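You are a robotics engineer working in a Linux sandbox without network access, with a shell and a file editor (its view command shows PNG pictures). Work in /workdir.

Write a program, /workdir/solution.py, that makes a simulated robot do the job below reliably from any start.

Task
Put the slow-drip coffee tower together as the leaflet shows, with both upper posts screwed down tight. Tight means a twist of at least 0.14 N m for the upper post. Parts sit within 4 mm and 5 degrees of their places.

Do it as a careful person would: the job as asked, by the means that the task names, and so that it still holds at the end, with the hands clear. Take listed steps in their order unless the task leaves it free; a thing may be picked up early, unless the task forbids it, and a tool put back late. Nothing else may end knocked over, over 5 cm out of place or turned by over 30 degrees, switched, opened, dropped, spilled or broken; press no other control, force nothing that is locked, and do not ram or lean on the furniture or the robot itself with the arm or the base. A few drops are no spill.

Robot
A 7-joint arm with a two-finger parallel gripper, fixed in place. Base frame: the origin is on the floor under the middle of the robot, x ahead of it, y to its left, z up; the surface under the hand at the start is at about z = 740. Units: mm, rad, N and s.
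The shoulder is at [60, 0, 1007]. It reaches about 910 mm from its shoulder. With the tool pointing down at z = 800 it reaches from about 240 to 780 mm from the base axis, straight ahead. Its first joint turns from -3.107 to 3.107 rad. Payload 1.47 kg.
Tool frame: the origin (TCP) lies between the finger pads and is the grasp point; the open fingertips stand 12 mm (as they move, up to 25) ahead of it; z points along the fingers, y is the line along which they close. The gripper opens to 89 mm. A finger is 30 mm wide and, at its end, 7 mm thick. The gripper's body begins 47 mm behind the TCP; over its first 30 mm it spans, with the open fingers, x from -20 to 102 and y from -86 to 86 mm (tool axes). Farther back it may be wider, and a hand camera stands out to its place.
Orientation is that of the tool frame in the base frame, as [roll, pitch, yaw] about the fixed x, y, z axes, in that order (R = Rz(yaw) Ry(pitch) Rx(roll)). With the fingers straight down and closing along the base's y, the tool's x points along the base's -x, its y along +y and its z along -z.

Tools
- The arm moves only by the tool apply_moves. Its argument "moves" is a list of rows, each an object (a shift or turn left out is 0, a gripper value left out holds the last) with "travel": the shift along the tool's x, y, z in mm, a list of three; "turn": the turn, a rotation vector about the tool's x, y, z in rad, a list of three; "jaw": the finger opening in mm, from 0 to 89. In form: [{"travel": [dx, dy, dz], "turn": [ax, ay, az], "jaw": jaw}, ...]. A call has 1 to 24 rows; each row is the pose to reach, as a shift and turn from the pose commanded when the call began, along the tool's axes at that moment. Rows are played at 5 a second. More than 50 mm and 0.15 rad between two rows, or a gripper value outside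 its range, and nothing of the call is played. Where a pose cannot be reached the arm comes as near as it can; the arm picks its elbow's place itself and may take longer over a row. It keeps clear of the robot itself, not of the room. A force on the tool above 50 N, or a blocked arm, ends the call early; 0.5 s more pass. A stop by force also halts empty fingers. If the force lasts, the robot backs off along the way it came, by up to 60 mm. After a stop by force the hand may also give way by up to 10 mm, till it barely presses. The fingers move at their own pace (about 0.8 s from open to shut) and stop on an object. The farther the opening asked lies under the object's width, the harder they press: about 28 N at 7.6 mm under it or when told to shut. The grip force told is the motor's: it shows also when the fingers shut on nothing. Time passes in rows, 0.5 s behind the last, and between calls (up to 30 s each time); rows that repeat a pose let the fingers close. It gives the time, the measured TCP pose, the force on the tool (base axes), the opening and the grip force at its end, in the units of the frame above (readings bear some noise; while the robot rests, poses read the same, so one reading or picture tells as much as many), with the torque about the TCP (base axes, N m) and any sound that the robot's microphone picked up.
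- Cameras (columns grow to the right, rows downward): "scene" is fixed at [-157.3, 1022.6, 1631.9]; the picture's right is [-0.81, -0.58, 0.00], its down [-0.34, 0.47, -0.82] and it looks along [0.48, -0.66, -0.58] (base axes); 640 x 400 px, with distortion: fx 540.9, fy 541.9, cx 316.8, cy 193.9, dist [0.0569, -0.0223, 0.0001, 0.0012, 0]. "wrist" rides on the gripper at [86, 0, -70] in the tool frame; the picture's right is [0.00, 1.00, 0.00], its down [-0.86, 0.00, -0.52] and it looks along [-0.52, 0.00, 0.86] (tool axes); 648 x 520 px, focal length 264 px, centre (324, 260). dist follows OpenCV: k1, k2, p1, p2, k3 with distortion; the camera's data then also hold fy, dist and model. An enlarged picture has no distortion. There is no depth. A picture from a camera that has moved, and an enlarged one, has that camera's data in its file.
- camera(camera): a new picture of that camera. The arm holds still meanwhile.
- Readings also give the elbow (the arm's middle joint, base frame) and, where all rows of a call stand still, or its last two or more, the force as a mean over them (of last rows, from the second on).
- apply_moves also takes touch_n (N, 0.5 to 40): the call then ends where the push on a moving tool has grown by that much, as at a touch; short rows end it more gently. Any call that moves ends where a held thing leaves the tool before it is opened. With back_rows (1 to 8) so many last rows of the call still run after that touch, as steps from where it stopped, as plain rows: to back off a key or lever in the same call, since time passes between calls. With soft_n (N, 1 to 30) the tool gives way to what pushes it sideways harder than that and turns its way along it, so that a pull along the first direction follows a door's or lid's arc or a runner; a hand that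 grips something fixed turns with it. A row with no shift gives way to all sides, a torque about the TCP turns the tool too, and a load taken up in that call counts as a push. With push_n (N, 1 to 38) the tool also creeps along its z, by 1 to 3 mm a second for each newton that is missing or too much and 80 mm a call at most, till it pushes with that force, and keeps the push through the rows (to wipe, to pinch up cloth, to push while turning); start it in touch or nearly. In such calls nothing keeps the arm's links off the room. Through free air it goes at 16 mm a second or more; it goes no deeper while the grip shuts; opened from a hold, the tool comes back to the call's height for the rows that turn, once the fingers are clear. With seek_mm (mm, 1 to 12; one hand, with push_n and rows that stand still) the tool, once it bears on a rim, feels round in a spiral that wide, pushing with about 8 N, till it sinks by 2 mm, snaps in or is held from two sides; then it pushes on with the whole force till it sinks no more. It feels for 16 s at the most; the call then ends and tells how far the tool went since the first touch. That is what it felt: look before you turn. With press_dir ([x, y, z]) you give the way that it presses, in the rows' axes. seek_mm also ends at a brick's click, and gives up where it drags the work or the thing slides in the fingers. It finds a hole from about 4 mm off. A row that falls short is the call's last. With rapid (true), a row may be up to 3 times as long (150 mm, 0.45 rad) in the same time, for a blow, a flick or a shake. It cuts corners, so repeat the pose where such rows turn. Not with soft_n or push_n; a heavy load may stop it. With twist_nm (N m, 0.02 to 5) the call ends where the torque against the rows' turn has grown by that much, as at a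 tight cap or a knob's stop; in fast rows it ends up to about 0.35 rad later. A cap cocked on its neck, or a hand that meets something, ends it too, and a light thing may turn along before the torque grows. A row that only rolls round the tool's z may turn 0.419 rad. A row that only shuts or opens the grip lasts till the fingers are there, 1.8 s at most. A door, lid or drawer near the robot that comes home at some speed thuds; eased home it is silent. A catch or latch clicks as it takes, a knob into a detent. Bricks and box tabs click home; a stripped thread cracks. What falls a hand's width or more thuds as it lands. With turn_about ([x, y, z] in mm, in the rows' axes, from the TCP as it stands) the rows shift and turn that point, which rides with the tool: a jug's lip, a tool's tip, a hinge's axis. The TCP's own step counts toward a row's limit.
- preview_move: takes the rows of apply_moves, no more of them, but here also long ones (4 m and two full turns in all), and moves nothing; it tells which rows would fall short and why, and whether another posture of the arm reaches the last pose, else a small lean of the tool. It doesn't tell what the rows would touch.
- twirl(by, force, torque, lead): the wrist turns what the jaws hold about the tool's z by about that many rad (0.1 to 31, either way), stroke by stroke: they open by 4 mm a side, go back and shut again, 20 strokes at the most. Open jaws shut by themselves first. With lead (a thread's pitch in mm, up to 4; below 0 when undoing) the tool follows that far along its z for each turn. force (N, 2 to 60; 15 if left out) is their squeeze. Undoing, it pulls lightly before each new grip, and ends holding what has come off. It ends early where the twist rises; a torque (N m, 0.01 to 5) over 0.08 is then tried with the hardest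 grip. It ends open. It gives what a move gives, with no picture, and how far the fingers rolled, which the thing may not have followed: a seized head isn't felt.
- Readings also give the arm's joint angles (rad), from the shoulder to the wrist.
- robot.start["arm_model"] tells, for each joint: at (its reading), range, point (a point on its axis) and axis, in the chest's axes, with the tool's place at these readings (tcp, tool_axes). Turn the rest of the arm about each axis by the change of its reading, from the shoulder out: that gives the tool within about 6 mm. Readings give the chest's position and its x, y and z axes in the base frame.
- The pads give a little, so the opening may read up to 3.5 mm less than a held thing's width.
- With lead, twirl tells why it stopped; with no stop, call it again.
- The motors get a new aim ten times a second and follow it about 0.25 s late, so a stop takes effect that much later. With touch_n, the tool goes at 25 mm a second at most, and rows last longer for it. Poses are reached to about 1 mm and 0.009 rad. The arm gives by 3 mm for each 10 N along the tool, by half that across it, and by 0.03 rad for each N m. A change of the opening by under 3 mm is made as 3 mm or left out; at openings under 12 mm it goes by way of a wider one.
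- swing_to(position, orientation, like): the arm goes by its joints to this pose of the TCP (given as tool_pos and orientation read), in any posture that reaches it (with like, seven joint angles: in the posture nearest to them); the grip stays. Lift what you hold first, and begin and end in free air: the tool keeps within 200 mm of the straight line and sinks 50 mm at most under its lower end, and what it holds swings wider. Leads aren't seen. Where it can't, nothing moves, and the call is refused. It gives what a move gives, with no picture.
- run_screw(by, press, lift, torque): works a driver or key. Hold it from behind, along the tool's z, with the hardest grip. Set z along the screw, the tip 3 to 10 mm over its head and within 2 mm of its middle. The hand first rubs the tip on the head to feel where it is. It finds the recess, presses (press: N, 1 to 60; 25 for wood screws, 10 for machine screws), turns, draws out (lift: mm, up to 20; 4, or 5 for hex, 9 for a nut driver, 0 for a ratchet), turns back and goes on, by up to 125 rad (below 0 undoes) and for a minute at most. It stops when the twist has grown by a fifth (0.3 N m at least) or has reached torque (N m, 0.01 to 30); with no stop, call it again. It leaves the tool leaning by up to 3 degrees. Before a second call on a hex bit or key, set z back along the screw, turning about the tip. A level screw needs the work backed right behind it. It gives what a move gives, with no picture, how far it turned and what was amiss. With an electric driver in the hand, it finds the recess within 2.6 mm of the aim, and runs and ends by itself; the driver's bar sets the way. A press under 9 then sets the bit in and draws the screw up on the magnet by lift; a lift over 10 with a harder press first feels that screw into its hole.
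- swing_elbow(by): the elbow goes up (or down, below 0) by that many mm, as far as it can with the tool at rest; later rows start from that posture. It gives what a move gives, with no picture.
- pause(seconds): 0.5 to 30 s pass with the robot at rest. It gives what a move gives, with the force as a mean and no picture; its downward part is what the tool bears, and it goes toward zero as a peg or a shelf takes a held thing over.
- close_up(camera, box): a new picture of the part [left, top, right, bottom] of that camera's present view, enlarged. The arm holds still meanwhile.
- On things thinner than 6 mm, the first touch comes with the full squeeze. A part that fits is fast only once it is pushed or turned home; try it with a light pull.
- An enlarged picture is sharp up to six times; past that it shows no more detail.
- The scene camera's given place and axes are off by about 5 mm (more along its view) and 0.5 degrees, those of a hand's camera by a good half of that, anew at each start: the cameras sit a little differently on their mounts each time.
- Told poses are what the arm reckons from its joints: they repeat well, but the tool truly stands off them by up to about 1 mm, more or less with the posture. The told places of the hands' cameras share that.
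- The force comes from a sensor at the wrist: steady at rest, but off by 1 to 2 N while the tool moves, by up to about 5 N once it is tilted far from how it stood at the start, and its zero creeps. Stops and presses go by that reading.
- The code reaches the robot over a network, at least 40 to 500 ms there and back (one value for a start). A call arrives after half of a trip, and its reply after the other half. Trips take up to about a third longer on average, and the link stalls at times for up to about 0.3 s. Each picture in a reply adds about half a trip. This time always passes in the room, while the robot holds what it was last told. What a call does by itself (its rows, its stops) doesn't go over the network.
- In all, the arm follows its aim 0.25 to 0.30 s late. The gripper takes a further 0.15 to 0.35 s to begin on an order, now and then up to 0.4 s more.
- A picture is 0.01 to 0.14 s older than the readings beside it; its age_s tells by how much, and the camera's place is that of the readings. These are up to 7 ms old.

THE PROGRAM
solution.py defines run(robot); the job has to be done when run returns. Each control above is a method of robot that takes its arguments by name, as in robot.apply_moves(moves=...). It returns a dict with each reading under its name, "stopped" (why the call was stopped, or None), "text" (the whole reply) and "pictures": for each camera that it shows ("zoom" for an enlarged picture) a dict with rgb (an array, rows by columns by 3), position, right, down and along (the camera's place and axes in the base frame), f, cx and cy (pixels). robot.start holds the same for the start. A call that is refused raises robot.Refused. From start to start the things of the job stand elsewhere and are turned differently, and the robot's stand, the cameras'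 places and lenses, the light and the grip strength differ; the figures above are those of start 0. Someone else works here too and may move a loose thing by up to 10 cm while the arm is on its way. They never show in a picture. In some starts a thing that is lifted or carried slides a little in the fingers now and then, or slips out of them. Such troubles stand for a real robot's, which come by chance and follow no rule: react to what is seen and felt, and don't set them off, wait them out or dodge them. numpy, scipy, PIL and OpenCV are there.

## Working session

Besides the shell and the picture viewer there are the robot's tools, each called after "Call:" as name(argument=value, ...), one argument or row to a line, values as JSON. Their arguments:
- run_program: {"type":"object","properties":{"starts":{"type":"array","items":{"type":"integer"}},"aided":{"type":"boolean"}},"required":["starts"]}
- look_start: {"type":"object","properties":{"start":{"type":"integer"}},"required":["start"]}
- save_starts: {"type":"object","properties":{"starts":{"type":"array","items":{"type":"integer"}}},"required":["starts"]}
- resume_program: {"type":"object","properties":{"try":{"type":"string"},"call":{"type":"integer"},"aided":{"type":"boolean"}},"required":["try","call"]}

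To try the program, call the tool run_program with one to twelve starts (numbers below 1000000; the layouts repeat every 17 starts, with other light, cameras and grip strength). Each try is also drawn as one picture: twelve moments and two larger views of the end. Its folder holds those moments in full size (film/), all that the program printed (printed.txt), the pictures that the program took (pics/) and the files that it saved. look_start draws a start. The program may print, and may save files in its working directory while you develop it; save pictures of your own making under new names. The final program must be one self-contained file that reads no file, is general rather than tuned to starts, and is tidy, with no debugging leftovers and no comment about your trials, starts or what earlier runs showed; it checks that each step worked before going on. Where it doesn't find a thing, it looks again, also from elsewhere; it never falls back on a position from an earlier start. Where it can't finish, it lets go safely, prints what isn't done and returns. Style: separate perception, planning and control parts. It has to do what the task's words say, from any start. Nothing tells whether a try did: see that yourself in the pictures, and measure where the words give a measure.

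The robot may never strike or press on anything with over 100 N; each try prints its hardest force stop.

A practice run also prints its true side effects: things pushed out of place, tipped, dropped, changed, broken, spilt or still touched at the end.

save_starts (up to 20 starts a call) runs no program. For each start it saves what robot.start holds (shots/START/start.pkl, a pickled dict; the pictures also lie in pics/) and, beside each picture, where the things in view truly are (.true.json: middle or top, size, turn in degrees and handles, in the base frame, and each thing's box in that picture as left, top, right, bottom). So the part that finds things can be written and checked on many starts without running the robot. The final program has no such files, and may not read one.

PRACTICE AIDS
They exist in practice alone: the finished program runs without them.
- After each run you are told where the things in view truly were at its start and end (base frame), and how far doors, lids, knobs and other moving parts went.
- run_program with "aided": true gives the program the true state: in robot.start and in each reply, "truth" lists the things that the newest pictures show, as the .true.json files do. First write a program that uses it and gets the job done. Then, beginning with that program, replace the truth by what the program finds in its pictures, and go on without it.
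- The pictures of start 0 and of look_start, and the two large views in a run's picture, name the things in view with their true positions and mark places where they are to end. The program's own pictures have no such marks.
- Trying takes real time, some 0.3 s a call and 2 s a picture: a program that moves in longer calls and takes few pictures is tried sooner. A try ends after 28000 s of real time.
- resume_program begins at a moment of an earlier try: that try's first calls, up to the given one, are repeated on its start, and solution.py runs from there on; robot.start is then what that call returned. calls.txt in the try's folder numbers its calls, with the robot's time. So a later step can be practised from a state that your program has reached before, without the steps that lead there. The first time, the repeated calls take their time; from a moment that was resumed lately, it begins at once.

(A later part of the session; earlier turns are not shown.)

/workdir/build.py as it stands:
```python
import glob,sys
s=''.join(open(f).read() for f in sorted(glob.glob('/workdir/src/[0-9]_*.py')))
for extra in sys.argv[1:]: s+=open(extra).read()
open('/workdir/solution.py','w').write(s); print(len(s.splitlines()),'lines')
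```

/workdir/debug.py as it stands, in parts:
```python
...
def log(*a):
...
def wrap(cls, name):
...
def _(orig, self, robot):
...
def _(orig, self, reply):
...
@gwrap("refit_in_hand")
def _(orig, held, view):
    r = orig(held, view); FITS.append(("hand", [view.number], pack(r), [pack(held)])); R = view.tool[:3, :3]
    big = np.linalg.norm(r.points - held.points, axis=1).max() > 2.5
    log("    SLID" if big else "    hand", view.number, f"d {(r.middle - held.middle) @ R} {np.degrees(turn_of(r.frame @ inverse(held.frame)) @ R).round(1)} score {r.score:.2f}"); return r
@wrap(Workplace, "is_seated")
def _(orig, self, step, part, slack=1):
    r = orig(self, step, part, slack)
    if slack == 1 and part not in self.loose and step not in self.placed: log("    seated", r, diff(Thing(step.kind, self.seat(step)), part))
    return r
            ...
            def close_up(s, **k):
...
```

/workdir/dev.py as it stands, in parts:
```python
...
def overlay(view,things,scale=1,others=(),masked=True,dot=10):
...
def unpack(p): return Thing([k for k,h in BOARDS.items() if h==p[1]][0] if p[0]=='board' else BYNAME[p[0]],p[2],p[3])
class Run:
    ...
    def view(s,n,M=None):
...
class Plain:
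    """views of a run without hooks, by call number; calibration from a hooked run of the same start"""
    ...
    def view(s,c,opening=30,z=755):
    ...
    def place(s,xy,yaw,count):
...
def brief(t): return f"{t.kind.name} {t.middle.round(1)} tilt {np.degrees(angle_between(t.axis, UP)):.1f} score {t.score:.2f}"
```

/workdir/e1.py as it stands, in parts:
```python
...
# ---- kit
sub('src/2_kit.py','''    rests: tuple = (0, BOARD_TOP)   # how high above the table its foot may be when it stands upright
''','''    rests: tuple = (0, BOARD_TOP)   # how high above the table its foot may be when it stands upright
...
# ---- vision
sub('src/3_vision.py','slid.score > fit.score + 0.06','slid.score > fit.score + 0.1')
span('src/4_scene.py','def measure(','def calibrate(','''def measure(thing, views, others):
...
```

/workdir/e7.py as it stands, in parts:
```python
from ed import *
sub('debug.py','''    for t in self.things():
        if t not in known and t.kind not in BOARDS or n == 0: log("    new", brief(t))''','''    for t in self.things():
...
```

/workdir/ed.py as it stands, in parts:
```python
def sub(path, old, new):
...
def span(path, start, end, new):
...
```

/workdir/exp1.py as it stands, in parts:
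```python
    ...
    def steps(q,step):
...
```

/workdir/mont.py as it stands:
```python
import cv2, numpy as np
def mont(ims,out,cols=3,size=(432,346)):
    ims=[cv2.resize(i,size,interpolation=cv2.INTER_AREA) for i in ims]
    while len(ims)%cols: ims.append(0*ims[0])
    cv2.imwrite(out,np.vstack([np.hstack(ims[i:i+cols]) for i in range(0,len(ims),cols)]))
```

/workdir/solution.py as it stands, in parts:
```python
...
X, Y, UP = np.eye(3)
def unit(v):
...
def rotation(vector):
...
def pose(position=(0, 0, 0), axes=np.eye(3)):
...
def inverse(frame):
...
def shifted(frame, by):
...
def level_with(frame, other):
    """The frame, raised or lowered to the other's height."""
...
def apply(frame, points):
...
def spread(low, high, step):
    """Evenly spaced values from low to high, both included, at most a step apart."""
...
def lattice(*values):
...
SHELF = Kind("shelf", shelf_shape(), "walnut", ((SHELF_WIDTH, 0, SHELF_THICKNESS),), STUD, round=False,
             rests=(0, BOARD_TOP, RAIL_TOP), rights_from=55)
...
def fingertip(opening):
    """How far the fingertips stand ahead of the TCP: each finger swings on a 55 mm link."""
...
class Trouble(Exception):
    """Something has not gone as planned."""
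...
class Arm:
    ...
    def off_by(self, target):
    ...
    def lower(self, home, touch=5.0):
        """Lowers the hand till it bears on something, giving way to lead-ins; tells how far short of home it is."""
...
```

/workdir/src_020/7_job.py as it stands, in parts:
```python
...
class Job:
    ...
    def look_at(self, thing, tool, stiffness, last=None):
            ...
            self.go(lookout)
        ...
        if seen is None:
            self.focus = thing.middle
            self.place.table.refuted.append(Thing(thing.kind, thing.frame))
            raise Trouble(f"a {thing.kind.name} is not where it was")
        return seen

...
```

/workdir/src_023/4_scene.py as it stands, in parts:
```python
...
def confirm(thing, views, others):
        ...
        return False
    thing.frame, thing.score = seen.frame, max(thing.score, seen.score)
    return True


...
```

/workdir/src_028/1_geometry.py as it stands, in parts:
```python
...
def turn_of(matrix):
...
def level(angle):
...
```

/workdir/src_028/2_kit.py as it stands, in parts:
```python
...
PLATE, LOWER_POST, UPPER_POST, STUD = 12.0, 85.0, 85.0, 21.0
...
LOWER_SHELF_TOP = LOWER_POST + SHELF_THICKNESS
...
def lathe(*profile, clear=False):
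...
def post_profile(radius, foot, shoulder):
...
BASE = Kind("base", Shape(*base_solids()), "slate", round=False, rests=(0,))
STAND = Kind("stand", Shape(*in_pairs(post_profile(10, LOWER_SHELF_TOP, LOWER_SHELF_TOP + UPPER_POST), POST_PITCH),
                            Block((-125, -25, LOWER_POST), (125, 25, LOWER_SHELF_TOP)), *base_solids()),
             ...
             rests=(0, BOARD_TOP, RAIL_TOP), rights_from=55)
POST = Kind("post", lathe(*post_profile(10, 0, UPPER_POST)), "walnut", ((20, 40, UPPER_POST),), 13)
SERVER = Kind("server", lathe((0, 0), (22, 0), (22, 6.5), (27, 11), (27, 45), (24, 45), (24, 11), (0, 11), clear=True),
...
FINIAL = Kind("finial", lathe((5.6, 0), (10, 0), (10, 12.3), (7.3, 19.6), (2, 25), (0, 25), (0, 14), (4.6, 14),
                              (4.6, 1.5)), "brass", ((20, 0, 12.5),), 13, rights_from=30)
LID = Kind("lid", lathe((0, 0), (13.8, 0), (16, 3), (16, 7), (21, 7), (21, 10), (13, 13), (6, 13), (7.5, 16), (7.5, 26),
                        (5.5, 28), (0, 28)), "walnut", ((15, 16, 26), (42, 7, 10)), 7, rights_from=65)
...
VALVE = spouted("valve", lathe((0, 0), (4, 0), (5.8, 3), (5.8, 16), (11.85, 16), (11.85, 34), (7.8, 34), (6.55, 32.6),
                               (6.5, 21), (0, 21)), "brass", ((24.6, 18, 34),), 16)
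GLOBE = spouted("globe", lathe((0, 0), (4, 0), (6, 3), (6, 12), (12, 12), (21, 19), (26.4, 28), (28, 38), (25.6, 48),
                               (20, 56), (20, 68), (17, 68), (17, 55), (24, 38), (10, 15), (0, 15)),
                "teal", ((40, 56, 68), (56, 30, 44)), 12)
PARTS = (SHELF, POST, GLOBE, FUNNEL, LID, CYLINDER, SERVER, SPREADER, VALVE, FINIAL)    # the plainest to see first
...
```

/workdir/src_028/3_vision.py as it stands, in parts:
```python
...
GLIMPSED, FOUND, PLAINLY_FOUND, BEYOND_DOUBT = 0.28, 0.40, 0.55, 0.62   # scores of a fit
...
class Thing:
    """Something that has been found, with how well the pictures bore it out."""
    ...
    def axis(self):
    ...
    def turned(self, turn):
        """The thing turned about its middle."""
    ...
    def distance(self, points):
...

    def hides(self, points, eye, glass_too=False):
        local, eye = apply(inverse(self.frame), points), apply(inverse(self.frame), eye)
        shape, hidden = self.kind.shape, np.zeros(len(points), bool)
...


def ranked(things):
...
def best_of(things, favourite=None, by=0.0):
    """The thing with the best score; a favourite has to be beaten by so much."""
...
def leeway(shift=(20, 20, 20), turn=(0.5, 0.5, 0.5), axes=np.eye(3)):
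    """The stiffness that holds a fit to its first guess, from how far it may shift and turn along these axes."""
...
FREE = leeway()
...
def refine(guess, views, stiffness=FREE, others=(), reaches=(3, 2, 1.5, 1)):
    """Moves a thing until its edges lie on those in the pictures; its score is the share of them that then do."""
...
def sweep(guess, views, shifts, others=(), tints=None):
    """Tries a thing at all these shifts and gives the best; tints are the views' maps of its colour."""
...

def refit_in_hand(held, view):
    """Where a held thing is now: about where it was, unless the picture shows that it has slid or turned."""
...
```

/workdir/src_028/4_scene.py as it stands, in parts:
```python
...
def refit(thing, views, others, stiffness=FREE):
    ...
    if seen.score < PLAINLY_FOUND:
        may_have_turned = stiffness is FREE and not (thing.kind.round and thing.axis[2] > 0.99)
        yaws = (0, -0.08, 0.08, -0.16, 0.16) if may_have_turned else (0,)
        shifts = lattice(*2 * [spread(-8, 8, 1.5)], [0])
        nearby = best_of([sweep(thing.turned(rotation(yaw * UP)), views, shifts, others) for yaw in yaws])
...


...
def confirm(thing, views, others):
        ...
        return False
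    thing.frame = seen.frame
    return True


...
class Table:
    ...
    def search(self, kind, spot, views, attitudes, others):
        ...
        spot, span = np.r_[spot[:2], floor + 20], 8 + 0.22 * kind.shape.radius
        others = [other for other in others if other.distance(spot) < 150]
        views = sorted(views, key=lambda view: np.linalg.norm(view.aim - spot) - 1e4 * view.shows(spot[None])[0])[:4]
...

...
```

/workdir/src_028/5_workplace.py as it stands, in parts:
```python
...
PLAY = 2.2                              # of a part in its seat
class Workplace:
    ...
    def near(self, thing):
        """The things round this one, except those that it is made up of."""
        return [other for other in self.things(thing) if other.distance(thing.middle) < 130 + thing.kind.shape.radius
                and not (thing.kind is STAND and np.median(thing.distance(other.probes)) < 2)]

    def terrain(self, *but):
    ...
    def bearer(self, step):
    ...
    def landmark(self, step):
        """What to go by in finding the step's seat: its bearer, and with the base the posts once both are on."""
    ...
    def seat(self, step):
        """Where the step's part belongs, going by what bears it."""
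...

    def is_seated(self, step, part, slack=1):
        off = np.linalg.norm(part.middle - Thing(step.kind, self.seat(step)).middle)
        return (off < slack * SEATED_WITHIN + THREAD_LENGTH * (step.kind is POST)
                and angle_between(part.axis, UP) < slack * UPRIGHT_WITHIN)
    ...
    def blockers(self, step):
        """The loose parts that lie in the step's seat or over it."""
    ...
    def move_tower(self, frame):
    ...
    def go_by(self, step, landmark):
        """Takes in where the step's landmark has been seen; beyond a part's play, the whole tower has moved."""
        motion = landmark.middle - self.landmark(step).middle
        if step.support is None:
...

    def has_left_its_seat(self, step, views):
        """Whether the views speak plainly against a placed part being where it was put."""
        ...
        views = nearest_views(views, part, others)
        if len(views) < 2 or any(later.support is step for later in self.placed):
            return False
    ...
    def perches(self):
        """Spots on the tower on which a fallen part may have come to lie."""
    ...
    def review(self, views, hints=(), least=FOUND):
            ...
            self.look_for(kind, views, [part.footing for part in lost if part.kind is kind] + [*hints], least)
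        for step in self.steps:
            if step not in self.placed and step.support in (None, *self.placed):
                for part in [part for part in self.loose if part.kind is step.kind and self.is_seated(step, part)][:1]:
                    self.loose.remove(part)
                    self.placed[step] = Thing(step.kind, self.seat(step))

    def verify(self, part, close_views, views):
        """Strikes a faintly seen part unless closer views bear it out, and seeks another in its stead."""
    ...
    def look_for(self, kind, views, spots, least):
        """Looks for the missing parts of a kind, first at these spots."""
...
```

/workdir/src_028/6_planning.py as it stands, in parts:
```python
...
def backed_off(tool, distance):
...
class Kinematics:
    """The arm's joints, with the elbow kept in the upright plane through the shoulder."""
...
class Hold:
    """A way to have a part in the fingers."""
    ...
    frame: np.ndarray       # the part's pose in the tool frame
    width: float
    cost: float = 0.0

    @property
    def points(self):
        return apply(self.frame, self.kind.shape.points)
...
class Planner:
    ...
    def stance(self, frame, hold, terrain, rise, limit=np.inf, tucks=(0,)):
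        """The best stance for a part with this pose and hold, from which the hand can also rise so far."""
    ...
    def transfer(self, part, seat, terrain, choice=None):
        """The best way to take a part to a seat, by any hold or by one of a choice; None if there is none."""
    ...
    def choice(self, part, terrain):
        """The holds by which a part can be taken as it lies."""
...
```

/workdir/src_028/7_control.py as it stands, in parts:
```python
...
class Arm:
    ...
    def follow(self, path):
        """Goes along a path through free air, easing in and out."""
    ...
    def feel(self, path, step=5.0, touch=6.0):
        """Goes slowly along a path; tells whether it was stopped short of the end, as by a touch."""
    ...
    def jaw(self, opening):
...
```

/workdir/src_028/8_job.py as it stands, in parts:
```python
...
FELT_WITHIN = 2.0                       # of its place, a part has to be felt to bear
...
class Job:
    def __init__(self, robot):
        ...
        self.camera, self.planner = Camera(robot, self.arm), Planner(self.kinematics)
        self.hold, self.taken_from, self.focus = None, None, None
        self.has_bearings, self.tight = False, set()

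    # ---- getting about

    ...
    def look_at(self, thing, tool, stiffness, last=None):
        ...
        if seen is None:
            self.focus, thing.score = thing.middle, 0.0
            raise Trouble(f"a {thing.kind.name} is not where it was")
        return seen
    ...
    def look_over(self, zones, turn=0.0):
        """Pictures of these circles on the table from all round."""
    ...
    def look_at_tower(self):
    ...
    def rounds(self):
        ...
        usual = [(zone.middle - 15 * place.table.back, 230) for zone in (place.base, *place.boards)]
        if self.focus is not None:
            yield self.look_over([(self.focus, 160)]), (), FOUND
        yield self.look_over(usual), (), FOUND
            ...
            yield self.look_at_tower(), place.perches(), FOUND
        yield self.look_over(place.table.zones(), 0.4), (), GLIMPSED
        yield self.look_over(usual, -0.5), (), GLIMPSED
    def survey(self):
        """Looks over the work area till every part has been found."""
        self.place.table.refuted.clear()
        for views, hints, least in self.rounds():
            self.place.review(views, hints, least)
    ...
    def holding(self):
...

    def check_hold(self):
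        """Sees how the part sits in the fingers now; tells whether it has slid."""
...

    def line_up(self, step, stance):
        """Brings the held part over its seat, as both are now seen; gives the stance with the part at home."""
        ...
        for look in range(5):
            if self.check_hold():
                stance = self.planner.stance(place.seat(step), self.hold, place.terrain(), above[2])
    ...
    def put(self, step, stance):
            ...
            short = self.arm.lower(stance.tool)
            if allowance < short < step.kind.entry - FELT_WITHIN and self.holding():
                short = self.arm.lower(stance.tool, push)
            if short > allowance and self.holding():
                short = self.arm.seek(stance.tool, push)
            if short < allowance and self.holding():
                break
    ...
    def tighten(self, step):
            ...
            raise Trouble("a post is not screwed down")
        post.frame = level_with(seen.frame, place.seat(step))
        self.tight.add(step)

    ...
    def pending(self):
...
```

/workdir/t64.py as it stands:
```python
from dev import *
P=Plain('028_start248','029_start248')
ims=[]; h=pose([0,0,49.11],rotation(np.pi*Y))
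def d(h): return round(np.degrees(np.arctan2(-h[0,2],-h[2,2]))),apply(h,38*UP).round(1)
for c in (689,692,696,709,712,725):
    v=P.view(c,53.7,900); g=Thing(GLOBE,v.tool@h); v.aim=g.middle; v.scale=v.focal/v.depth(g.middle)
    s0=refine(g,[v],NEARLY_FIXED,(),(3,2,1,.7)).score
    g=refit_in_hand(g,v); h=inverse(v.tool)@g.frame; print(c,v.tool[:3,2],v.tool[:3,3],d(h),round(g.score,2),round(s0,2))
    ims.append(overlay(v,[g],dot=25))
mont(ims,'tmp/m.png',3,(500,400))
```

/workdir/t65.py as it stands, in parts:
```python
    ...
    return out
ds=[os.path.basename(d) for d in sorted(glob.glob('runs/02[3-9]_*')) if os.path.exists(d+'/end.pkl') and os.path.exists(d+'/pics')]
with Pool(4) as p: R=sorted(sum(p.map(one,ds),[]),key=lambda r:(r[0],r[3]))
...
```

```bash
cd /workdir && sed -n '/STEP finial/,/TROUBLE a finial/p' runs/029_start251/log.txt | tail -16 | cut -c1-200; cat > t66.py <<'E'
from dev import *
r=Run('029_start251'); ims=[]
for f in r.fits:
    if f[0]=='hand' and 146<=f[1][0]<=152:
        v=r.view(f[1][0]); ims+=[overlay(v,[unpack(f[3][0])],dot=22),overlay(v,[unpack(f[2])],dot=22)]
mont(ims,'tmp/m.png',4,(380,304))
E
python3 t66.py
```

```text
[1586 204 c799]     TRUE server funnel [44.9  0.1 58.9] 0
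[1586 204 c799]     TRUE grounds cylinder [-45.9   0.9 110.9] 0
[1586 204 c799]     TRUE drip spreader [ 44.1  -0.5 145.9] 0
[1586 204 c799]     TRUE drip valve [ 44.3   2.3 186.9] 0
[1586 204 c799]     TRUE water globe [ 44.3   2.3 225.9] 0
[1586 204 c799]     TRUE globe lid [ 43.6   1.7 266.9] 0
[1586 204 c799]     TRUE post finial [108.7   0.3 197.9] 0
[1586 204 c799]     TRUE tower shelf [-0.5  1.2 88.9] 0
[1586 204 c799]     TRUE drip server [-46.   -0.5  33.9] 0
[1586 204 c799]     TRUE server funnel [-45.9   0.9  58.9] 0
[1586 204 c799]     TRUE grounds cylinder [ 43.4   0.3 110.9] 0
[1586 204 c799]     TRUE drip spreader [-45.3   0.1 145.9] 0
[1586 204 c799]     TRUE drip valve [-44.5   0.7 186.9] 0
[1586 204 c799]     TRUE water globe [-43.9  -0.  225.9] 0
[1586 204 c799] memory 368
[1595 204 c800] end
```

View /workdir/tmp/m.png

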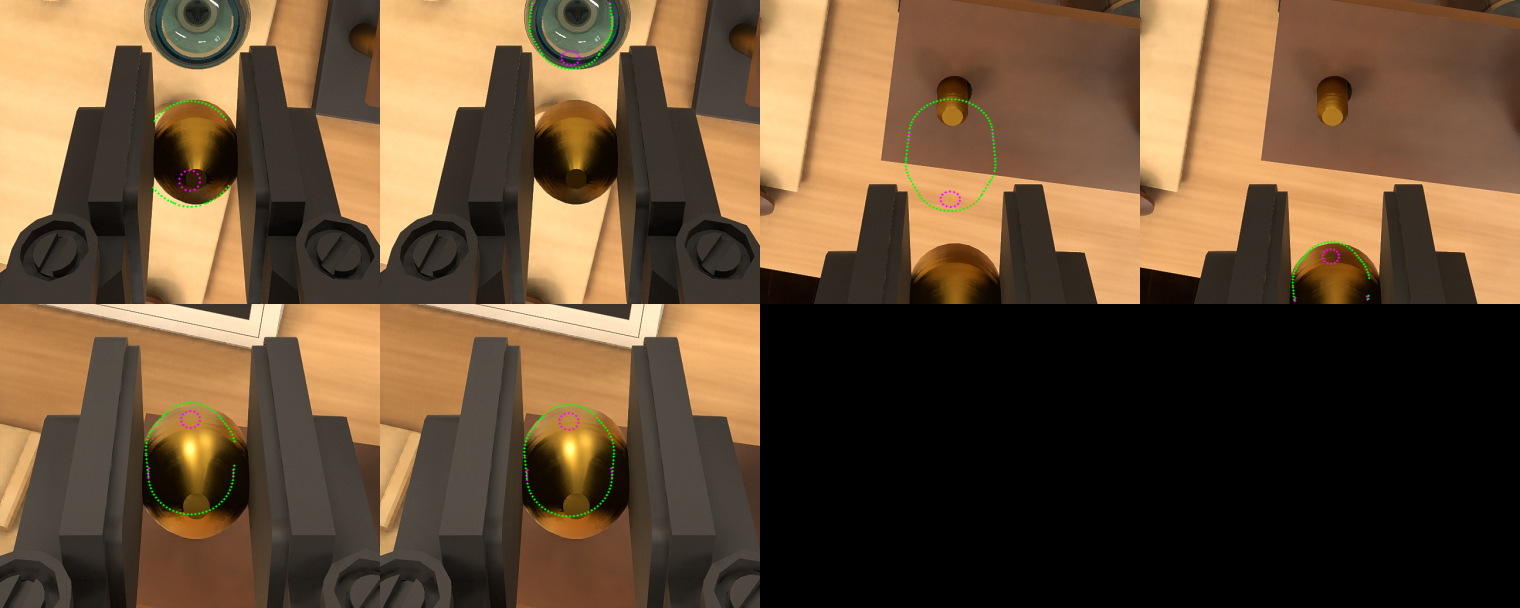

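```bash
cd /workdir && cat ed.py && grep -n "def level_with" -A4 src/1_geometry.py && grep -n "points - .*points, axis=1" src/*.py | cut -c1-150 && cat inject.py
```

```text
def sub(path, old, new):
    p='/workdir/'+path; s=open(p).read(); assert s.count(old)==1, (path, s.count(old), old[:70]); open(p,'w').write(s.replace(old,new))
def span(path, start, end, new):
    p='/workdir/'+path; s=open(p).read(); assert s.count(start)==1, (path, s.count(start), start); i=s.index(start); j=s.index(end,i) if end else len(s); open(p,'w').write(s[:i]+new+s[j:])
57:def level_with(frame, other):
58-    """The frame, raised or lowered to the other's height."""
59-    return shifted(frame, (other - frame)[2, 3] * UP)
60-
61-
src/4_scene.py:104:    return seen.score > FOUND * (0.75 if np.linalg.norm(seen.points - thing.points, axis=1).max() < 3.5 else 1)
src/8_job.py:250:        return np.linalg.norm(seen.points - held.points, axis=1).max() > 2.5

# ---- practice only: opens the fingers on purpose to exercise the recovery
RNG = [None]; FUSE = [None]; DROPPED = Counter(); MAXT[0] = 45
class Dropper:
    def __init__(s, r): s.r = r
    def __getattr__(s, n): return getattr(s.r, n)
    def apply_moves(s, moves, **k):
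        if FUSE[0] is None or k or "jaw" in moves[0] or not JOB[0].hold: return s.r.apply_moves(moves=moves, **k)
        if FUSE[0] >= len(moves):
            FUSE[0] -= len(moves); return s.r.apply_moves(moves=moves, **k)
        n, FUSE[0] = FUSE[0], None
        moves = [dict(m) for m in moves[:n + 3]]; moves[n]["jaw"] = min(89, JOB[0].hold.width + 14)
        s.r.apply_moves(moves=moves); reply = s.r.apply_moves(moves=[{"jaw": 0.0}]); log("  INJECT", JOB[0].hold.kind.name, reply["tool_pos"])
        return {**reply, "stopped": "injected slipped"}
@wrap(Job, "take")
def _(orig, self, part, tr):
    if RNG[0] is None: RNG[0] = np.random.default_rng(int(abs(self.place.base.frame[0, 3]) * 1000)); self.arm.robot = Dropper(self.arm.robot)
    FUSE[0] = None; orig(self, part, tr); step = self.pending()[0]
    if DROPPED[step] < 1 and RNG[0].random() < (0.8 if step.kind is SHELF else 0.15) and tr.seat[2, 3] > 0 and np.allclose(tr.seat, self.place.seat(step)):
        DROPPED[step] += 1; FUSE[0] = int(RNG[0].integers(2, 26))
```

```bash
cd /workdir && cat > tmp/e.py <<'E'
from ed import *
V,S,W,P,J='src/3_vision.py','src/4_scene.py','src/5_workplace.py','src/6_planning.py','src/8_job.py'
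sub(V,'''    def hides(self, points, eye, glass_too=False):
        local, eye''','''    def off_by(self, other):
        """How far any point is from its place on the same thing in another pose."""
        return np.linalg.norm(self.points - other.points, axis=1).max()

    def looms_over(self, spot, reach):
        """Whether the thing is within reach of a spot, or of a slanting line of sight to it."""
        rises = np.array([0, 120, 240])
        return (self.distance(spot + rises[:, None] * UP) < reach + 0.3 * rises).any()

    def hides(self, points, eye, glass_too=False):
        local, eye''')
span(V,'def refit_in_hand(',None,'''def is_between_pads(thing, view):
    x, y, z = apply(inverse(view.tool), thing.points).T
    gripped = y[(np.abs(x) < 16) & (z < fingertip(view.opening) + 1)]
    return len(gripped) > 0 and np.ptp(gripped) > view.opening - 3


def refit_in_hand(guesses, view):
    """Where a held thing is now: at one of these guesses, unless the picture shows that it has slid or turned.

    The farther it would have gone, the more plainly the picture has to show that.
    """
    axes, grip = view.tool[:3, :3], view.tool[:3, 3] + fingertip(view.opening) / 2 * view.tool[:3, 2]
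    ray = unit(view.aim - view.eye)
    snug = leeway((0.7, 0.5, 0.05), (0.005, 0.02, 0.005), np.c_[np.cross(axes[:, 1], ray), axes[:, 1], ray])
    loose = leeway((5, 0.5, 5), (0.005, 0.2, 0.005), axes)
    shifts = lattice(spread(-18, 18, 1.2), [0], spread(-2, 2, 2)) @ axes.T
    fits = [refine(guess, [view], snug, (), reaches) for guess in guesses for reaches in ((3, 2, 1, 0.7), (1, 0.7))]
    held = best_of(fits, fits[0], 0.03)
    merits = {held: held.score}
    for pitches in (0.12 * np.r_[-4:5], 0.12 * np.r_[-13:-4, 5:14]):
        frames = (pose(grip + slide * axes[:, 2], rotation(pitch * axes[:, 1])) @ shifted(held.frame, -grip)
                  for pitch, slide in product(pitches, np.arange(-10, 26, 5)))
        swept = ranked(sweep(Thing(held.kind, frame), [view], shifts) for frame in frames)
        for guess in [held] + [guess for guess in swept if is_between_pads(guess, view)][:3]:
            slid = refine(guess, [view], loose, (), (3, 2, 1.5, 1, 0.7))
            merits[slid] = slid.score * is_between_pads(slid, view) - min(0.09 + 0.007 * slid.off_by(held), 0.3)
        best = max(merits, key=merits.get)
        if best.score > FOUND:
            break
    return best
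''')
sub(S,'np.linalg.norm(seen.points - thing.points, axis=1).max() < 3.5','seen.off_by(thing) < 3.5')
sub(S,'''        may_have_turned = stiffness is FREE and not (thing.kind.round and thing.axis[2] > 0.99)
        yaws = (0, -0.08, 0.08, -0.16, 0.16) if may_have_turned else (0,)
''','''        is_upright = thing.kind.round and thing.axis[2] > 0.99
        yaws = [0] if is_upright else np.array([0, -1, 1, -2, 2]) * (0.08 if stiffness is FREE else 0.025)
''')
sub(S,'if other.distance(spot) < 150]','if other.looms_over(spot, 150)]')
sub(S,'''    thing.frame = seen.frame
    return True''','''    thing.frame, thing.score = seen.frame, max(thing.score, seen.score)
    return True''')
sub(W,'if other.distance(thing.middle) < 130 + thing.kind.shape.radius','if other.looms_over(thing.middle, 130 + thing.kind.shape.radius)')
sub(W,'''    def is_seated(self, step, part, slack=1):
        off = np.linalg.norm(part.middle - Thing(step.kind, self.seat(step)).middle)
''','''    def is_seated(self, step, part, slack=1, aside=1):
        """Whether a part is in the step's seat, by bounds that are so many times as wide: all of them, or sideways."""
        off = np.linalg.norm((part.middle - Thing(step.kind, self.seat(step)).middle) / [aside, aside, 1])
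''')
span(W,'        motion = landmark.middle - self','    def has_left','''        known = self.landmark(step)
        seen = Thing(known.kind, level_with(landmark.frame, known.frame))
        if step.support is None or seen.off_by(known) > PLAY:
            self.move_tower(seen.frame @ inverse(known.frame) @ self.base.frame)
        self.bearer(step).frame = seen.frame

    def is_built_in(self, step):
        """Whether another part rests on the step's, or a shelf lies over it."""
        return any(later.support is step or (later.kind is SHELF and later.height > step.height)
                   for later in self.placed)

    def is_over_tower(self, spot):
        height = spot[2] - self.table.height
        return height > 60 and self.base.distance(spot - height * UP) < 60

''')
sub(W,'if len(views) < 2 or any(later.support is step for later in self.placed):','if len(views) < 2 or self.is_built_in(step):')
span(W,'''        for step in self.steps:
            if step not in self.placed and step.support in''','    def verify','''        self.count_seated()

    def count_seated(self):
        """Counts the loose parts that have been seen in their seats as placed."""
        for step, part in product(self.steps, self.loose):
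            is_open = step not in self.placed and step.support in (None, *self.placed)
            if is_open and part.kind is step.kind and part.score > 0 and self.is_seated(step, part, aside=2):
                self.loose.remove(part)
                self.placed[step] = Thing(step.kind, self.seat(step))

    def strike(self, part):
        self.loose.remove(part)
        self.table.refuted.append(part)

''')
sub(W,'''            self.loose.remove(part)
            self.table.refuted.append(part)
            self.look_for(part.kind, close_views + views, [part.footing], FOUND)
''','''            self.strike(part)
            self.look_for(part.kind, close_views + views, [part.footing], FOUND)
        self.count_seated()
''')
sub(P,'''    width: float
    cost: float = 0.0

    @property''','''    width: float
    cost: float = 0.0
    former: tuple = ()      # the poses from which it seems to have slid

    @property''')
sub(J,'''            self.focus, thing.score = thing.middle, 0.0
''','''            self.focus = thing.middle
            if thing in self.place.loose:
                self.place.strike(thing)
''')
span(J,'''        if self.focus is not None:
            yield''','''        yield self.look_over(place.table.zones''','''        seats = [place.seat(step)[:3, 3] for step in self.pending()[:1]]
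        if self.focus is not None and place.is_over_tower(self.focus):
            yield self.look_at_tower() + self.look_over([(self.focus, 160)]), seats, FOUND
        elif self.focus is not None:
            yield self.look_over([(self.focus, 160)]), (), FOUND
        yield self.look_over(usual), (), FOUND
        if place.placed:
            yield self.look_at_tower(), seats + place.perches(), FOUND
''')
sub(J,'''        self.place.table.refuted.clear()
        for views''','''        for views''')
sub(J,'''                break
        self.focus = None
''','''                break
        self.focus = None
        self.place.table.refuted.clear()
''')
span(J,'    def check_hold(self):','    def line_up','''    def check_hold(self, least=0.0):
        """Sees how the part sits in the fingers now, with at least that score once it has slid; tells if it has."""
        hold = self.hold
        if not self.holding():
            raise Trouble(f"a {hold.kind.name} has slipped out of the fingers")
        guesses = [Thing(hold.kind, self.arm.tool @ frame) for frame in (hold.frame, *hold.former)]
        seen = refit_in_hand(guesses, self.camera.close_up(np.vstack([guess.points for guess in guesses]), 22))
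        slid = bool(seen.off_by(guesses[0]) > 2.5)
        former = hold.former + (hold.frame,) * slid
        self.hold = Hold(hold.kind, inverse(self.arm.tool) @ seen.frame, hold.width, former=former)
        if seen.score < (least if former else least / 2):
            raise Trouble(f"it is not plain how a {hold.kind.name} sits in the fingers")
        return slid

''')
sub(J,'            if self.check_hold():','            if self.check_hold(least=0.5):')
sub(J,'''            if allowance < short < step.kind.entry - FELT_WITHIN and self.holding():
                short = self.arm.lower(stance.tool, push)
''','''            if short > allowance and self.holding():
                short = self.arm.lower(stance.tool, push if short < step.kind.entry - FELT_WITHIN else 9.0)
''')
sub(J,'''        post.frame = level_with(seen.frame, place.seat(step))
''','')
D='debug.py'
sub(D,'''def _(orig, held, view):
    r = orig(held, view);''','''def _(orig, guesses, view):
    held = guesses[0]; r = orig(guesses, view);''')
sub(D,'''def _(orig, self, step, part, slack=1):
    r = orig(self, step, part, slack)''','''def _(orig, self, step, part, slack=1, aside=1):
    r = orig(self, step, part, slack, aside)''')
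E
PYTHONPATH=. python3 tmp/e.py && python3 build.py && awk 'length>120' solution.py; cat runs/02[79]_*/log.txt | awk '/  take /{k=$5} / hand /{s=$NF; n[k]++; if(s<0.5) l[k]=l[k]" "s} END{for(k in n) print k,n[k],l[k]}'
```

```text
2375 lines
finial 66  0.42
funnel 63 
shelf 62 
lid 63 
spreader 64 
globe 65 
cylinder 65 
valve 56 
post 63  0.47
server 64 
```

```bash
cd /workdir && cat > t67.py <<'E'
from dev import *
from multiprocessing import Pool
def one(d):
    r=Run(d); out=[]
    for i,f in enumerate(r.fits):
        if f[0]!='hand' or f[1][0]>=len(r.files): continue
        seen,held=unpack(f[2]),unpack(f[3][0]); far=seen.off_by(held)
        if far<2.5 and i%4: continue
        v=r.view(f[1][0]); n=refit_in_hand([held],v)
        out.append((held.kind.name,d,f[1][0],round(far,1),round(n.off_by(held),1),round(n.off_by(seen),1),round(seen.score,2),round(n.score,2),is_between_pads(n,v)))
    return out
ds=[os.path.basename(d) for d in sorted(glob.glob('runs/02[3-9]_*')) if os.path.exists(d+'/end.pkl') and os.path.exists(d+'/pics')]
with Pool(2) as p: R=sorted(sum(p.map(one,ds),[]),key=lambda r:(r[0],r[3]))
print(len(ds),len(R))
for r in R:
    if r[5]>0.8 or not r[8]: print(r[0][:4],r[1].replace('_start',':'),*r[2:])
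E
python3 t67.py; sed -i 's/refit_in_hand(g,v)/refit_in_hand([g],v)/' t64.py; python3 t64.py
cat > t68.py <<'E'
from dev import *
P=Plain('028_start251','029_start251'); w=P.place((386,468),-40.7,11)
for c in P.calls:
    if c>500:
        v=P.view(c,0,850)
        if np.linalg.norm(v.aim[:2]-[386,468])<25: print(c,end=' ')
E
python3 t68.py
```

```text
28 312
cyli 027:241 96 1.1 0.4 1.0 0.77 0.72 True
cyli 027:242 92 1.2 0.5 1.1 0.8 0.77 True
cyli 027:237 93 1.4 0.7 1.1 0.8 0.74 True
cyli 026:224 132 1.5 0.6 1.1 0.74 0.69 True
cyli 027:247 92 1.5 0.3 1.6 0.76 0.72 True
cyli 026:224 125 1.6 0.5 1.5 0.77 0.69 True
cyli 026:231 163 49.2 48.2 2.1 0.66 0.64 True
fini 029:251 147 40.1 3.7 38.7 0.7 0.71 True
fini 029:251 148 59.1 43.9 27.2 0.46 0.51 True
glob 026:227 174 2.5 0.1 2.5 0.61 0.4 True
post 026:228 94 1.3 2.0 0.9 0.67 0.68 True
post 027:236 82 1.8 3.5 1.8 0.73 0.75 True
post 026:231 149 2.2 4.1 2.2 0.68 0.72 True
post 026:233 123 2.6 5.1 3.2 0.69 0.73 True
serv 026:232 39 4.3 3.4 1.2 0.64 0.63 True
valv 026:228 183 0.4 2.8 2.8 0.75 0.81 True
valv 026:231 239 0.4 3.0 3.0 0.77 0.81 True
valv 026:231 207 2.2 0.7 2.1 0.79 0.8 True
valv 026:227 147 2.6 0.5 2.4 0.76 0.79 True
valv 027:244 122 2.6 0.7 2.5 0.76 0.76 True
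valv 026:232 139 2.7 0.4 2.6 0.78 0.82 True
valv 027:237 135 2.7 0.4 2.6 0.78 0.79 True
valv 026:224 194 2.8 0.8 2.6 0.75 0.76 True
valv 027:242 127 2.8 0.9 2.5 0.79 0.77 True
valv 026:224 166 3.0 0.6 2.9 0.78 0.8 True
valv 027:243 129 3.0 0.3 2.9 0.76 0.79 True
valv 027:240 116 3.1 0.6 3.0 0.75 0.72 True
valv 026:226 157 3.2 1.1 2.7 0.75 0.72 True
valv 026:228 182 3.2 1.1 2.9 0.78 0.81 True
valv 027:236 142 3.3 0.9 3.1 0.77 0.78 True
valv 027:237 128 3.3 0.9 3.0 0.78 0.75 True
valv 027:243 136 3.4 0.5 3.4 0.78 0.8 True
valv 026:235 155 3.5 0.8 3.3 0.77 0.79 True
valv 026:231 238 3.6 0.2 3.5 0.75 0.76 True
valv 026:230 159 3.7 0.4 3.5 0.77 0.75 True
valv 027:245 143 3.7 0.9 3.5 0.77 0.8 True
valv 027:245 183 4.3 2.2 2.5 0.73 0.8 True
valv 026:233 204 4.6 0.4 4.5 0.77 0.78 True
689 [ 0.01  0.   -1.  ] [ 355.76  313.13 1008.97] (0, array([-0.6,  0.1,  0.1])) 0.77 0.38
692 [ 0. -0. -1.] [428.27 381.65 988.48] (-2, array([-1. , -0.5, -1.6])) 0.56 0.56
696 [-0.27 -0.26 -0.93] [426.97 380.26 985.13] (-2, array([-1.2, -0.7, -1.7])) 0.6 0.6
709 [-0.27 -0.26 -0.93] [ 390.97  345.82 1005.52] (-2, array([-1.3, -0.9, -1.8])) 0.59 0.6
712 [-0.27 -0.26 -0.93] [427.18 380.9  984.72] (-1, array([-1.3, -1. , -1.8])) 0.66 0.66
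725 [-0.27 -0.25 -0.93] [ 391.46  346.47 1005.42] (-2, array([-1.3, -1. , -1.9])) 0.6 0.59
780 782 785 787 789 
```

```bash
cd /workdir && cat > t69.py <<'E'
from dev import *
ims=[]
for d,n in (('027_start236',82),('026_start231',149),('026_start233',123),('026_start228',94),('026_start227',174),('029_start251',147)):
    r=Run(d); f=[f for f in r.fits if f[0]=='hand' and f[1][0]==n][0]; held=unpack(f[3][0]); v=r.view(n); ax=v.tool[:3,:3]; ray=unit(held.middle-v.eye); R=np.c_[np.cross(ax[:,1],ray),ax[:,1],ray]
    def sh(name,s): print('   ',name,((s.middle-held.middle)@ax).round(1),np.degrees(turn_of(s.frame@inverse(held.frame))@ax).round(1),'foot',((s.frame-held.frame)[:3,3]@ax).round(1),round(s.score,2))
    h=inverse(v.tool)@held.frame; print(d,held.kind.name,h[:3,3],h[:3,2])
    sh('old',unpack(f[2])); sh('new',refit_in_hand([held],v))
    sh('snug',refine(held,[v],leeway((0.7,0.5,0.05),(0.005,0.02,0.005),R),(),(3,2,1,.7)))
    sh('easy',refine(held,[v],leeway((2,0.7,0.05),(0.02,0.04,0.02),R),(),(3,2,1,.7)))
    os.system(f"grep -A3 ' {n} d' runs/{d}/log.txt | cut -d] -f2- | cut -c1-110 | tail -3")
E
python3 t69.py
```

```text
     hand 83 d [-0.01  0.35 -0.01] [0.  0.2 0. ] score 0.69
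     lower from [ 0.32 -0.17 18.53] to [-0.38 -0.37  4.33] calls 2 20.0
     seated True d [-1.92 -2.5   0.  ] [-0.  0. -0.] score 0.63
     hand 150 d [-0.05 -0.48 -0.05] [-0.  -0.1 -0. ] score 0.66
     lower from [ 0.41 -0.42 19.2 ] to [0.21 0.38 3.9 ] calls 2 19.2
     seated True d [2.91 0.51 0.  ] [-0. -0. -0.] score 0.60
     hand 124 d [0.04 0.23 0.03] [ 0.   0.1 -0. ] score 0.70
     lower from [ 0.05 -0.13 19.13] to [ 0.05 -0.23  5.53] calls 2 19.2
     seated True d [-2.21  0.56  0.01] [-0. -0. -0.] score 0.58
     lower from [ 0.66 -0.04 18.94] to [-0.14 -0.04  4.34] calls 2 20.1
     seated True d [-2.96 -0.92  0.01] [ 0. -0. -0.] score 0.62
   NOTE: None ['fingers rolled: 18.5', 'strokes: 7'] [-0.1, -0.3, -0.1] [547.1, 91.9, 899.9] 29.7
     hand 175 d [-0.17 -1.37  0.12] [ 0.   0.3 -0. ] score 0.65
     lower from [ 0.4   0.56 19.21] to [0.2  0.46 1.31] calls 1 53.6
     seated True d [ 0.78 -0.44  0.01] [0. 0. 0.] score 0.78
     SLID 148 d [-40.17  -0.1    4.2 ] [  0.  -71.8  -0. ] score 0.46
     swing True [ 1.69  0.07 -0.49  2.32 -0.02 -0.27  0.16] [ 1.28  0.07  0.    2.3   0.32 -0.26 -0.16]
     hand 149 d [-0.29 -0.34 -0.3 ] [ 0.  -0.1  0. ] score 0.42
027_start236 post [ 0.11  0.51 65.68] [-0.  0. -1.]
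    old [-1.3 -0.2 -0.1] [-0.   0.6  0. ] foot [-0.7 -0.2 -0.1] 0.73
    new [-2.3 -0.2  0.7] [-0.   1.2  0. ] foot [-1.1 -0.2  0.7] 0.75
    snug [-0.3 -0.1 -0.3] [-0.  -0.3  0. ] foot [-0.5 -0.1 -0.3] 0.63
    easy [-0.6 -0.1 -0.6] [-0.   0.1 -0. ] foot [-0.5 -0.1 -0.6] 0.71
026_start231 post [-71.05  -0.37  21.41] [ 1.   -0.    0.01]
    old [-1.1  0.1  1.7] [ 0.   0.2 -0. ] foot [-1.1  0.1  1.9] 0.68
    new [-2.2  0.1  2.9] [ 0.  -0.5 -0. ] foot [-2.2  0.1  2.4] 0.72
    snug [0.2 0.1 0.2] [ 0.   0.7 -0. ] foot [0.2 0.1 0.8] 0.56
    easy [0.1 0.1 0.2] [ 0.   1.2 -0. ] foot [0.1 0.1 1.3] 0.64
026_start233 post [-1.38 -0.35 66.8 ] [-0.   -0.01 -1.  ]
    old [-0.2  0.4  2.5] [ 0.1 -0.1 -0. ] foot [-0.3  0.3  2.5] 0.69
    new [-2.   0.4  4.2] [ 0.1  0.9 -0. ] foot [-1.2  0.3  4.2] 0.73
    snug [0.1 0.2 0.1] [ 0.   0.3 -0. ] foot [0.5 0.2 0.1] 0.5
    easy [0.8 0.3 0.8] [ 0.2 -0.3  0. ] foot [0.5 0.2 0.8] 0.58
026_start228 post [ 0.37 -0.22 65.21] [-0.01 -0.   -1.  ]
    old [-0.3 -0.2  1.1] [-0.1  0.1  0. ] foot [-0.2 -0.   1.1] 0.67
    new [-0.8 -0.2  1.6] [-0.1  0.4  0. ] foot [-0.4 -0.   1.6] 0.68
    snug [ 0.2 -0.1  0.2] [-0.1  0.1  0. ] foot [ 0.2 -0.   0.2] 0.56
    easy [ 0.4 -0.2  0.4] [-0.3 -0.2  0. ] foot [0.2 0.1 0.4] 0.67
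026_start227 globe [35.23 -2.01 19.46] [-1. -0.  0.]
    old [-1.1  1.6  0.9] [-0.  -1.1  0. ] foot [-1.1  1.6  1.6] 0.61
    new [-0.   0.1 -0. ] [ 0. -0. -0.] foot [-0.  0. -0.] 0.4
    snug [0.  0.7 0.1] [-0.  0.  0.] foot [0.  0.7 0.1] 0.36
    easy [-0.   1.2 -0. ] [-0.   0.2  0.2] foot [-0.   1.4 -0.1] 0.48
029_start251 finial [-16.69   0.02  27.1 ] [ 0.51  0.   -0.86]
    old [14.4 -0.  28.8] [-0.  28.8 -0. ] foot [20.4 -0.  30.5] 0.7
    new [-2.3  0.8  2.5] [-0.   1.4 -0. ] foot [-2.   0.8  2.7] 0.71
    snug [0.2 0.4 0.2] [-0. -0. -0.] foot [0.2 0.4 0.2] 0.5
    easy [0.2 0.7 0.3] [-0.1 -0.2 -0.1] foot [0.2 0.7 0.3] 0.64
```

```bash
cd /workdir && cat > t70.py <<'E'
from dev import *
ds=[os.path.basename(d) for d in sorted(glob.glob('runs/02[79]_*')) if os.path.exists(d+'/end.pkl') and os.path.exists(d+'/pics')]
import dataclasses
def kind(r,c=0,rc=10):
    prof=post_profile(r,0,UPPER_POST)
    if c: prof=[(0,0),(rc,0),(rc,c),(r,c+1)]+prof[2:]
    return dataclasses.replace(POST,shape=lathe(*prof))
K={str(a):kind(*a) for a in [(10,),(9.85,),(9.75,),(9.6,),(9.75,8),(9.6,8,9.8)]}
res={k:[] for k in K}; res2={k:[] for k in K}
for d in ds:
    r=Run(d); first=False
    for f in r.fits:
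        if f[0]=='measure' and f[2][0]=='post' and f[2][2][2,3]<790:
            first=True; V=[r.view(n) for n in f[1]]
            for k in K: res2[k].append(refine(Thing(K[k],f[2][2]),V,FREE,(),(2,1,.7)).score)
        if f[0]=='hand' and f[2][0]=='post' and first:
            first=False; v=r.view(f[1][0]); ax=v.tool[:3,:3]
            for k in K:
                held=Thing(K[k],f[3][0][2]); ray=unit(held.middle-v.eye)
                s=refine(held,[v],leeway((5,.5,5),(.005,.2,.005),ax),(),(3,2,1.5,1,.7)); s=refine(s,[v],leeway((5,.5,5),(.005,.2,.005),ax),(),(1.5,1,.7))
                res[k].append([(s.middle-held.middle)@ray,s.score])
for k in K: print(k,len(res[k]),np.mean(res[k],0),np.std(res[k],0),round(np.mean(res2[k]),3))
E
python3 t70.py
```

```text
(10,) 32 [0.96 0.71] [0.58 0.04] 0.749
(9.85,) 32 [0.18 0.71] [0.63 0.04] 0.78
(9.75,) 32 [-0.29  0.69] [0.72 0.04] 0.77
(9.6,) 32 [-0.92  0.66] [0.97 0.04] 0.722
(9.75, 8) 32 [-0.27  0.71] [0.62 0.04] 0.756
(9.6, 8, 9.8) 32 [-1.06  0.68] [0.79 0.05] 0.729
```

```bash
cd /workdir && cat > tmp/e.py <<'E'
from ed import *
K,V='src/2_kit.py','src/3_vision.py'
sub(K,'post_profile(10, 0, UPPER_POST)','post_profile(9.8, 0, UPPER_POST)')
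sub(K,'post_profile(10, LOWER_SHELF_TOP,','post_profile(9.8, LOWER_SHELF_TOP,')
sub(V,'''    snug = leeway((0.7, 0.5, 0.05), (0.005, 0.02, 0.005), np.c_[np.cross(axes[:, 1], ray), axes[:, 1], ray])
''','''    sight_axes = np.c_[np.cross(axes[:, 1], ray), axes[:, 1], ray]
    snug = leeway((0.7, 0.5, 0.05), (0.005, 0.02, 0.005), sight_axes)
    easy = leeway((2, 0.7, 0.05), (0.02, 0.04, 0.02), sight_axes)
''')
sub(V,'''    fits = [refine(guess, [view], snug, (), reaches) for guess in guesses for reaches in ((3, 2, 1, 0.7), (1, 0.7))]
    held = best_of(fits, fits[0], 0.03)
''','''    fits = [refine(guess, [view], stiffness, (), reaches)
            for guess, stiffness, reaches in product(guesses, (snug, easy), ((3, 2, 1, 0.7), (1, 0.7)))]
    held = best_of(fits, fits[0], 0.05)
''')
E
PYTHONPATH=. python3 tmp/e.py; cat > t71.py <<'E'
from dev import *
from multiprocessing import Pool
ds=[os.path.basename(d) for d in sorted(glob.glob('runs/02[79]_*')) if os.path.exists(d+'/end.pkl') and os.path.exists(d+'/pics')]
def one(d):
    r=Run(d); out=[]; prev=None
    for f in r.fits:
        if f[0]=='hand' and prev=='measure':
            v=r.view(f[1][0]); ax=v.tool[:3,:3]; held=unpack(f[3][0]); ray=unit(held.middle-v.eye)
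            s=refine(held,[v],leeway((5,.5,5),(.005,.2,.005),ax),(),(3,2,1.5,1,.7)); s=refine(s,[v],leeway((5,.5,5),(.005,.2,.005),ax),(),(1.5,1,.7))
            n=refit_in_hand([held],v)
            out.append((held.kind.name,(s.middle-held.middle)@ray,n.off_by(held),n.score,d,f[1][0]))
        prev=f[0]
    return out
with Pool(2) as p: R=sum(p.map(one,ds),[])
for k in PARTS:
    a=np.array([r[1:4] for r in R if r[0]==k.name]); print(k.name,len(a),np.median(a,0),'min score',a[:,2].min().round(2),[(r[4][-3:],r[5],round(float(r[2]),1)) for r in R if r[0]==k.name and r[2]>2.2])
E
python3 t71.py
cat > t68.py <<'E'
from dev import *
P=Plain('028_start251','029_start251'); w=P.place((386,468),-40.7,11); r=Run('029_start251','survey')
w.loose=[t for t in r.loose if t.kind in (VALVE,FINIAL,GLOBE,LID)]
V=[P.view(c,0,850) for c in (780,782,785,787,789)]+[P.view(c,0) for c in (509,511,515,517)]
st=w.steps[11]; t=time.time(); w.look_for(SHELF,V,[w.seat(st)[:3,3]],FOUND); s=w.loose[-1]; print(brief(s),apply(inverse(w.seat(st)),s.frame[:3,3]),time.time()-t)
pl=Planner(Kinematics(P.r.start)); print(w.blockers(st)==[s]); tr=pl.transfer(s,w.seat(st),w.terrain(s)); print(tr and (tr.hold.frame[:3,3],tr.pick.tuck,tr.cost))
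mont([overlay(v,[s],dot=22) for v in V[:3]],'tmp/m.png')
E
python3 t68.py
```

```text
shelf 32 [0.15 0.82 0.75] min score 0.61 [('238', 56, 7.8), ('248', 74, 8.2)]
post 32 [-0.17  0.85  0.7 ] min score 0.64 []
globe 33 [0.28 0.47 0.78] min score 0.65 []
funnel 32 [0.29 0.47 0.8 ] min score 0.75 [('251', 52, 2.3)]
lid 32 [0.25 0.44 0.81] min score 0.67 [('248', 194, 4.2)]
cylinder 34 [0.46 0.7  0.74] min score 0.57 [('248', 104, 54.3)]
server 33 [-0.12  0.48  0.6 ] min score 0.55 [('254', 45, 14.9)]
spreader 32 [0.5  0.38 0.8 ] min score 0.59 []
valve 32 [-0.21  0.58  0.8 ] min score 0.76 [('245', 183, 2.2)]
finial 34 [0.39 0.41 0.77] min score 0.72 [('251', 147, 3.3)]
shelf [397.8 480.6 920.7] tilt 10.5 score 0.60 [ 0.7  16.53 -1.4 ] 7.750565767288208
True
(array([-0.  ,  0.  , 10.62]), 0, np.float64(2.4281353231437146))
```

View /workdir/tmp/m.png

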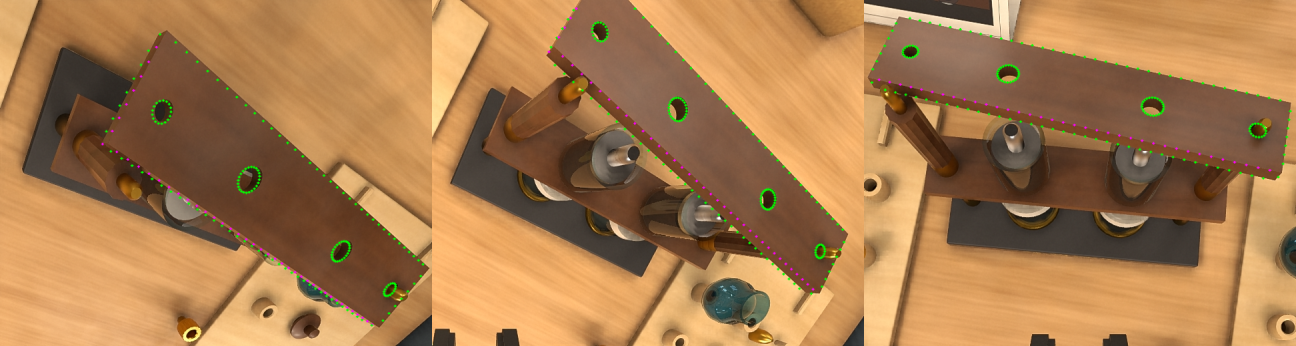

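```bash
cd /workdir && cat > inject2.py <<'E'

# ---- practice only: opens the fingers over the tower to exercise the recovery
RNG = [None]; DROPPED = Counter(); MAXT[0] = 40
@wrap(Job, "line_up")
def _(orig, self, step, stance):
    if RNG[0] is None: RNG[0] = np.random.default_rng(int(abs(self.place.base.frame[0, 3]) * 1000))
    r = orig(self, step, stance); rng = RNG[0]
    if DROPPED[step] < 1 and rng.random() < ((1.0 if step.height > 100 else 0.5) if step.kind is SHELF else 0.08):
        DROPPED[step] += 1
        self.arm.feel([shifted(self.arm.aim, rng.choice([1.5, 3, 8]) * level(rng.random() * 6.28) + rng.random() * 10 * UP) @ turned(rng.normal() * 0.02 * UP)])
        self.arm.jaw(min(89, self.hold.width + 14)); self.arm.follow([backed_off(self.arm.aim, self.hold.depth + 10)]); self.arm.jaw(0); log("  INJECT", step.kind.name, step.height)
        raise Trouble("injected slipped")
    DROPPED[step] += 1
    return r
E
python3 build.py debug.py inject2.py
```

```text
2542 lines
```

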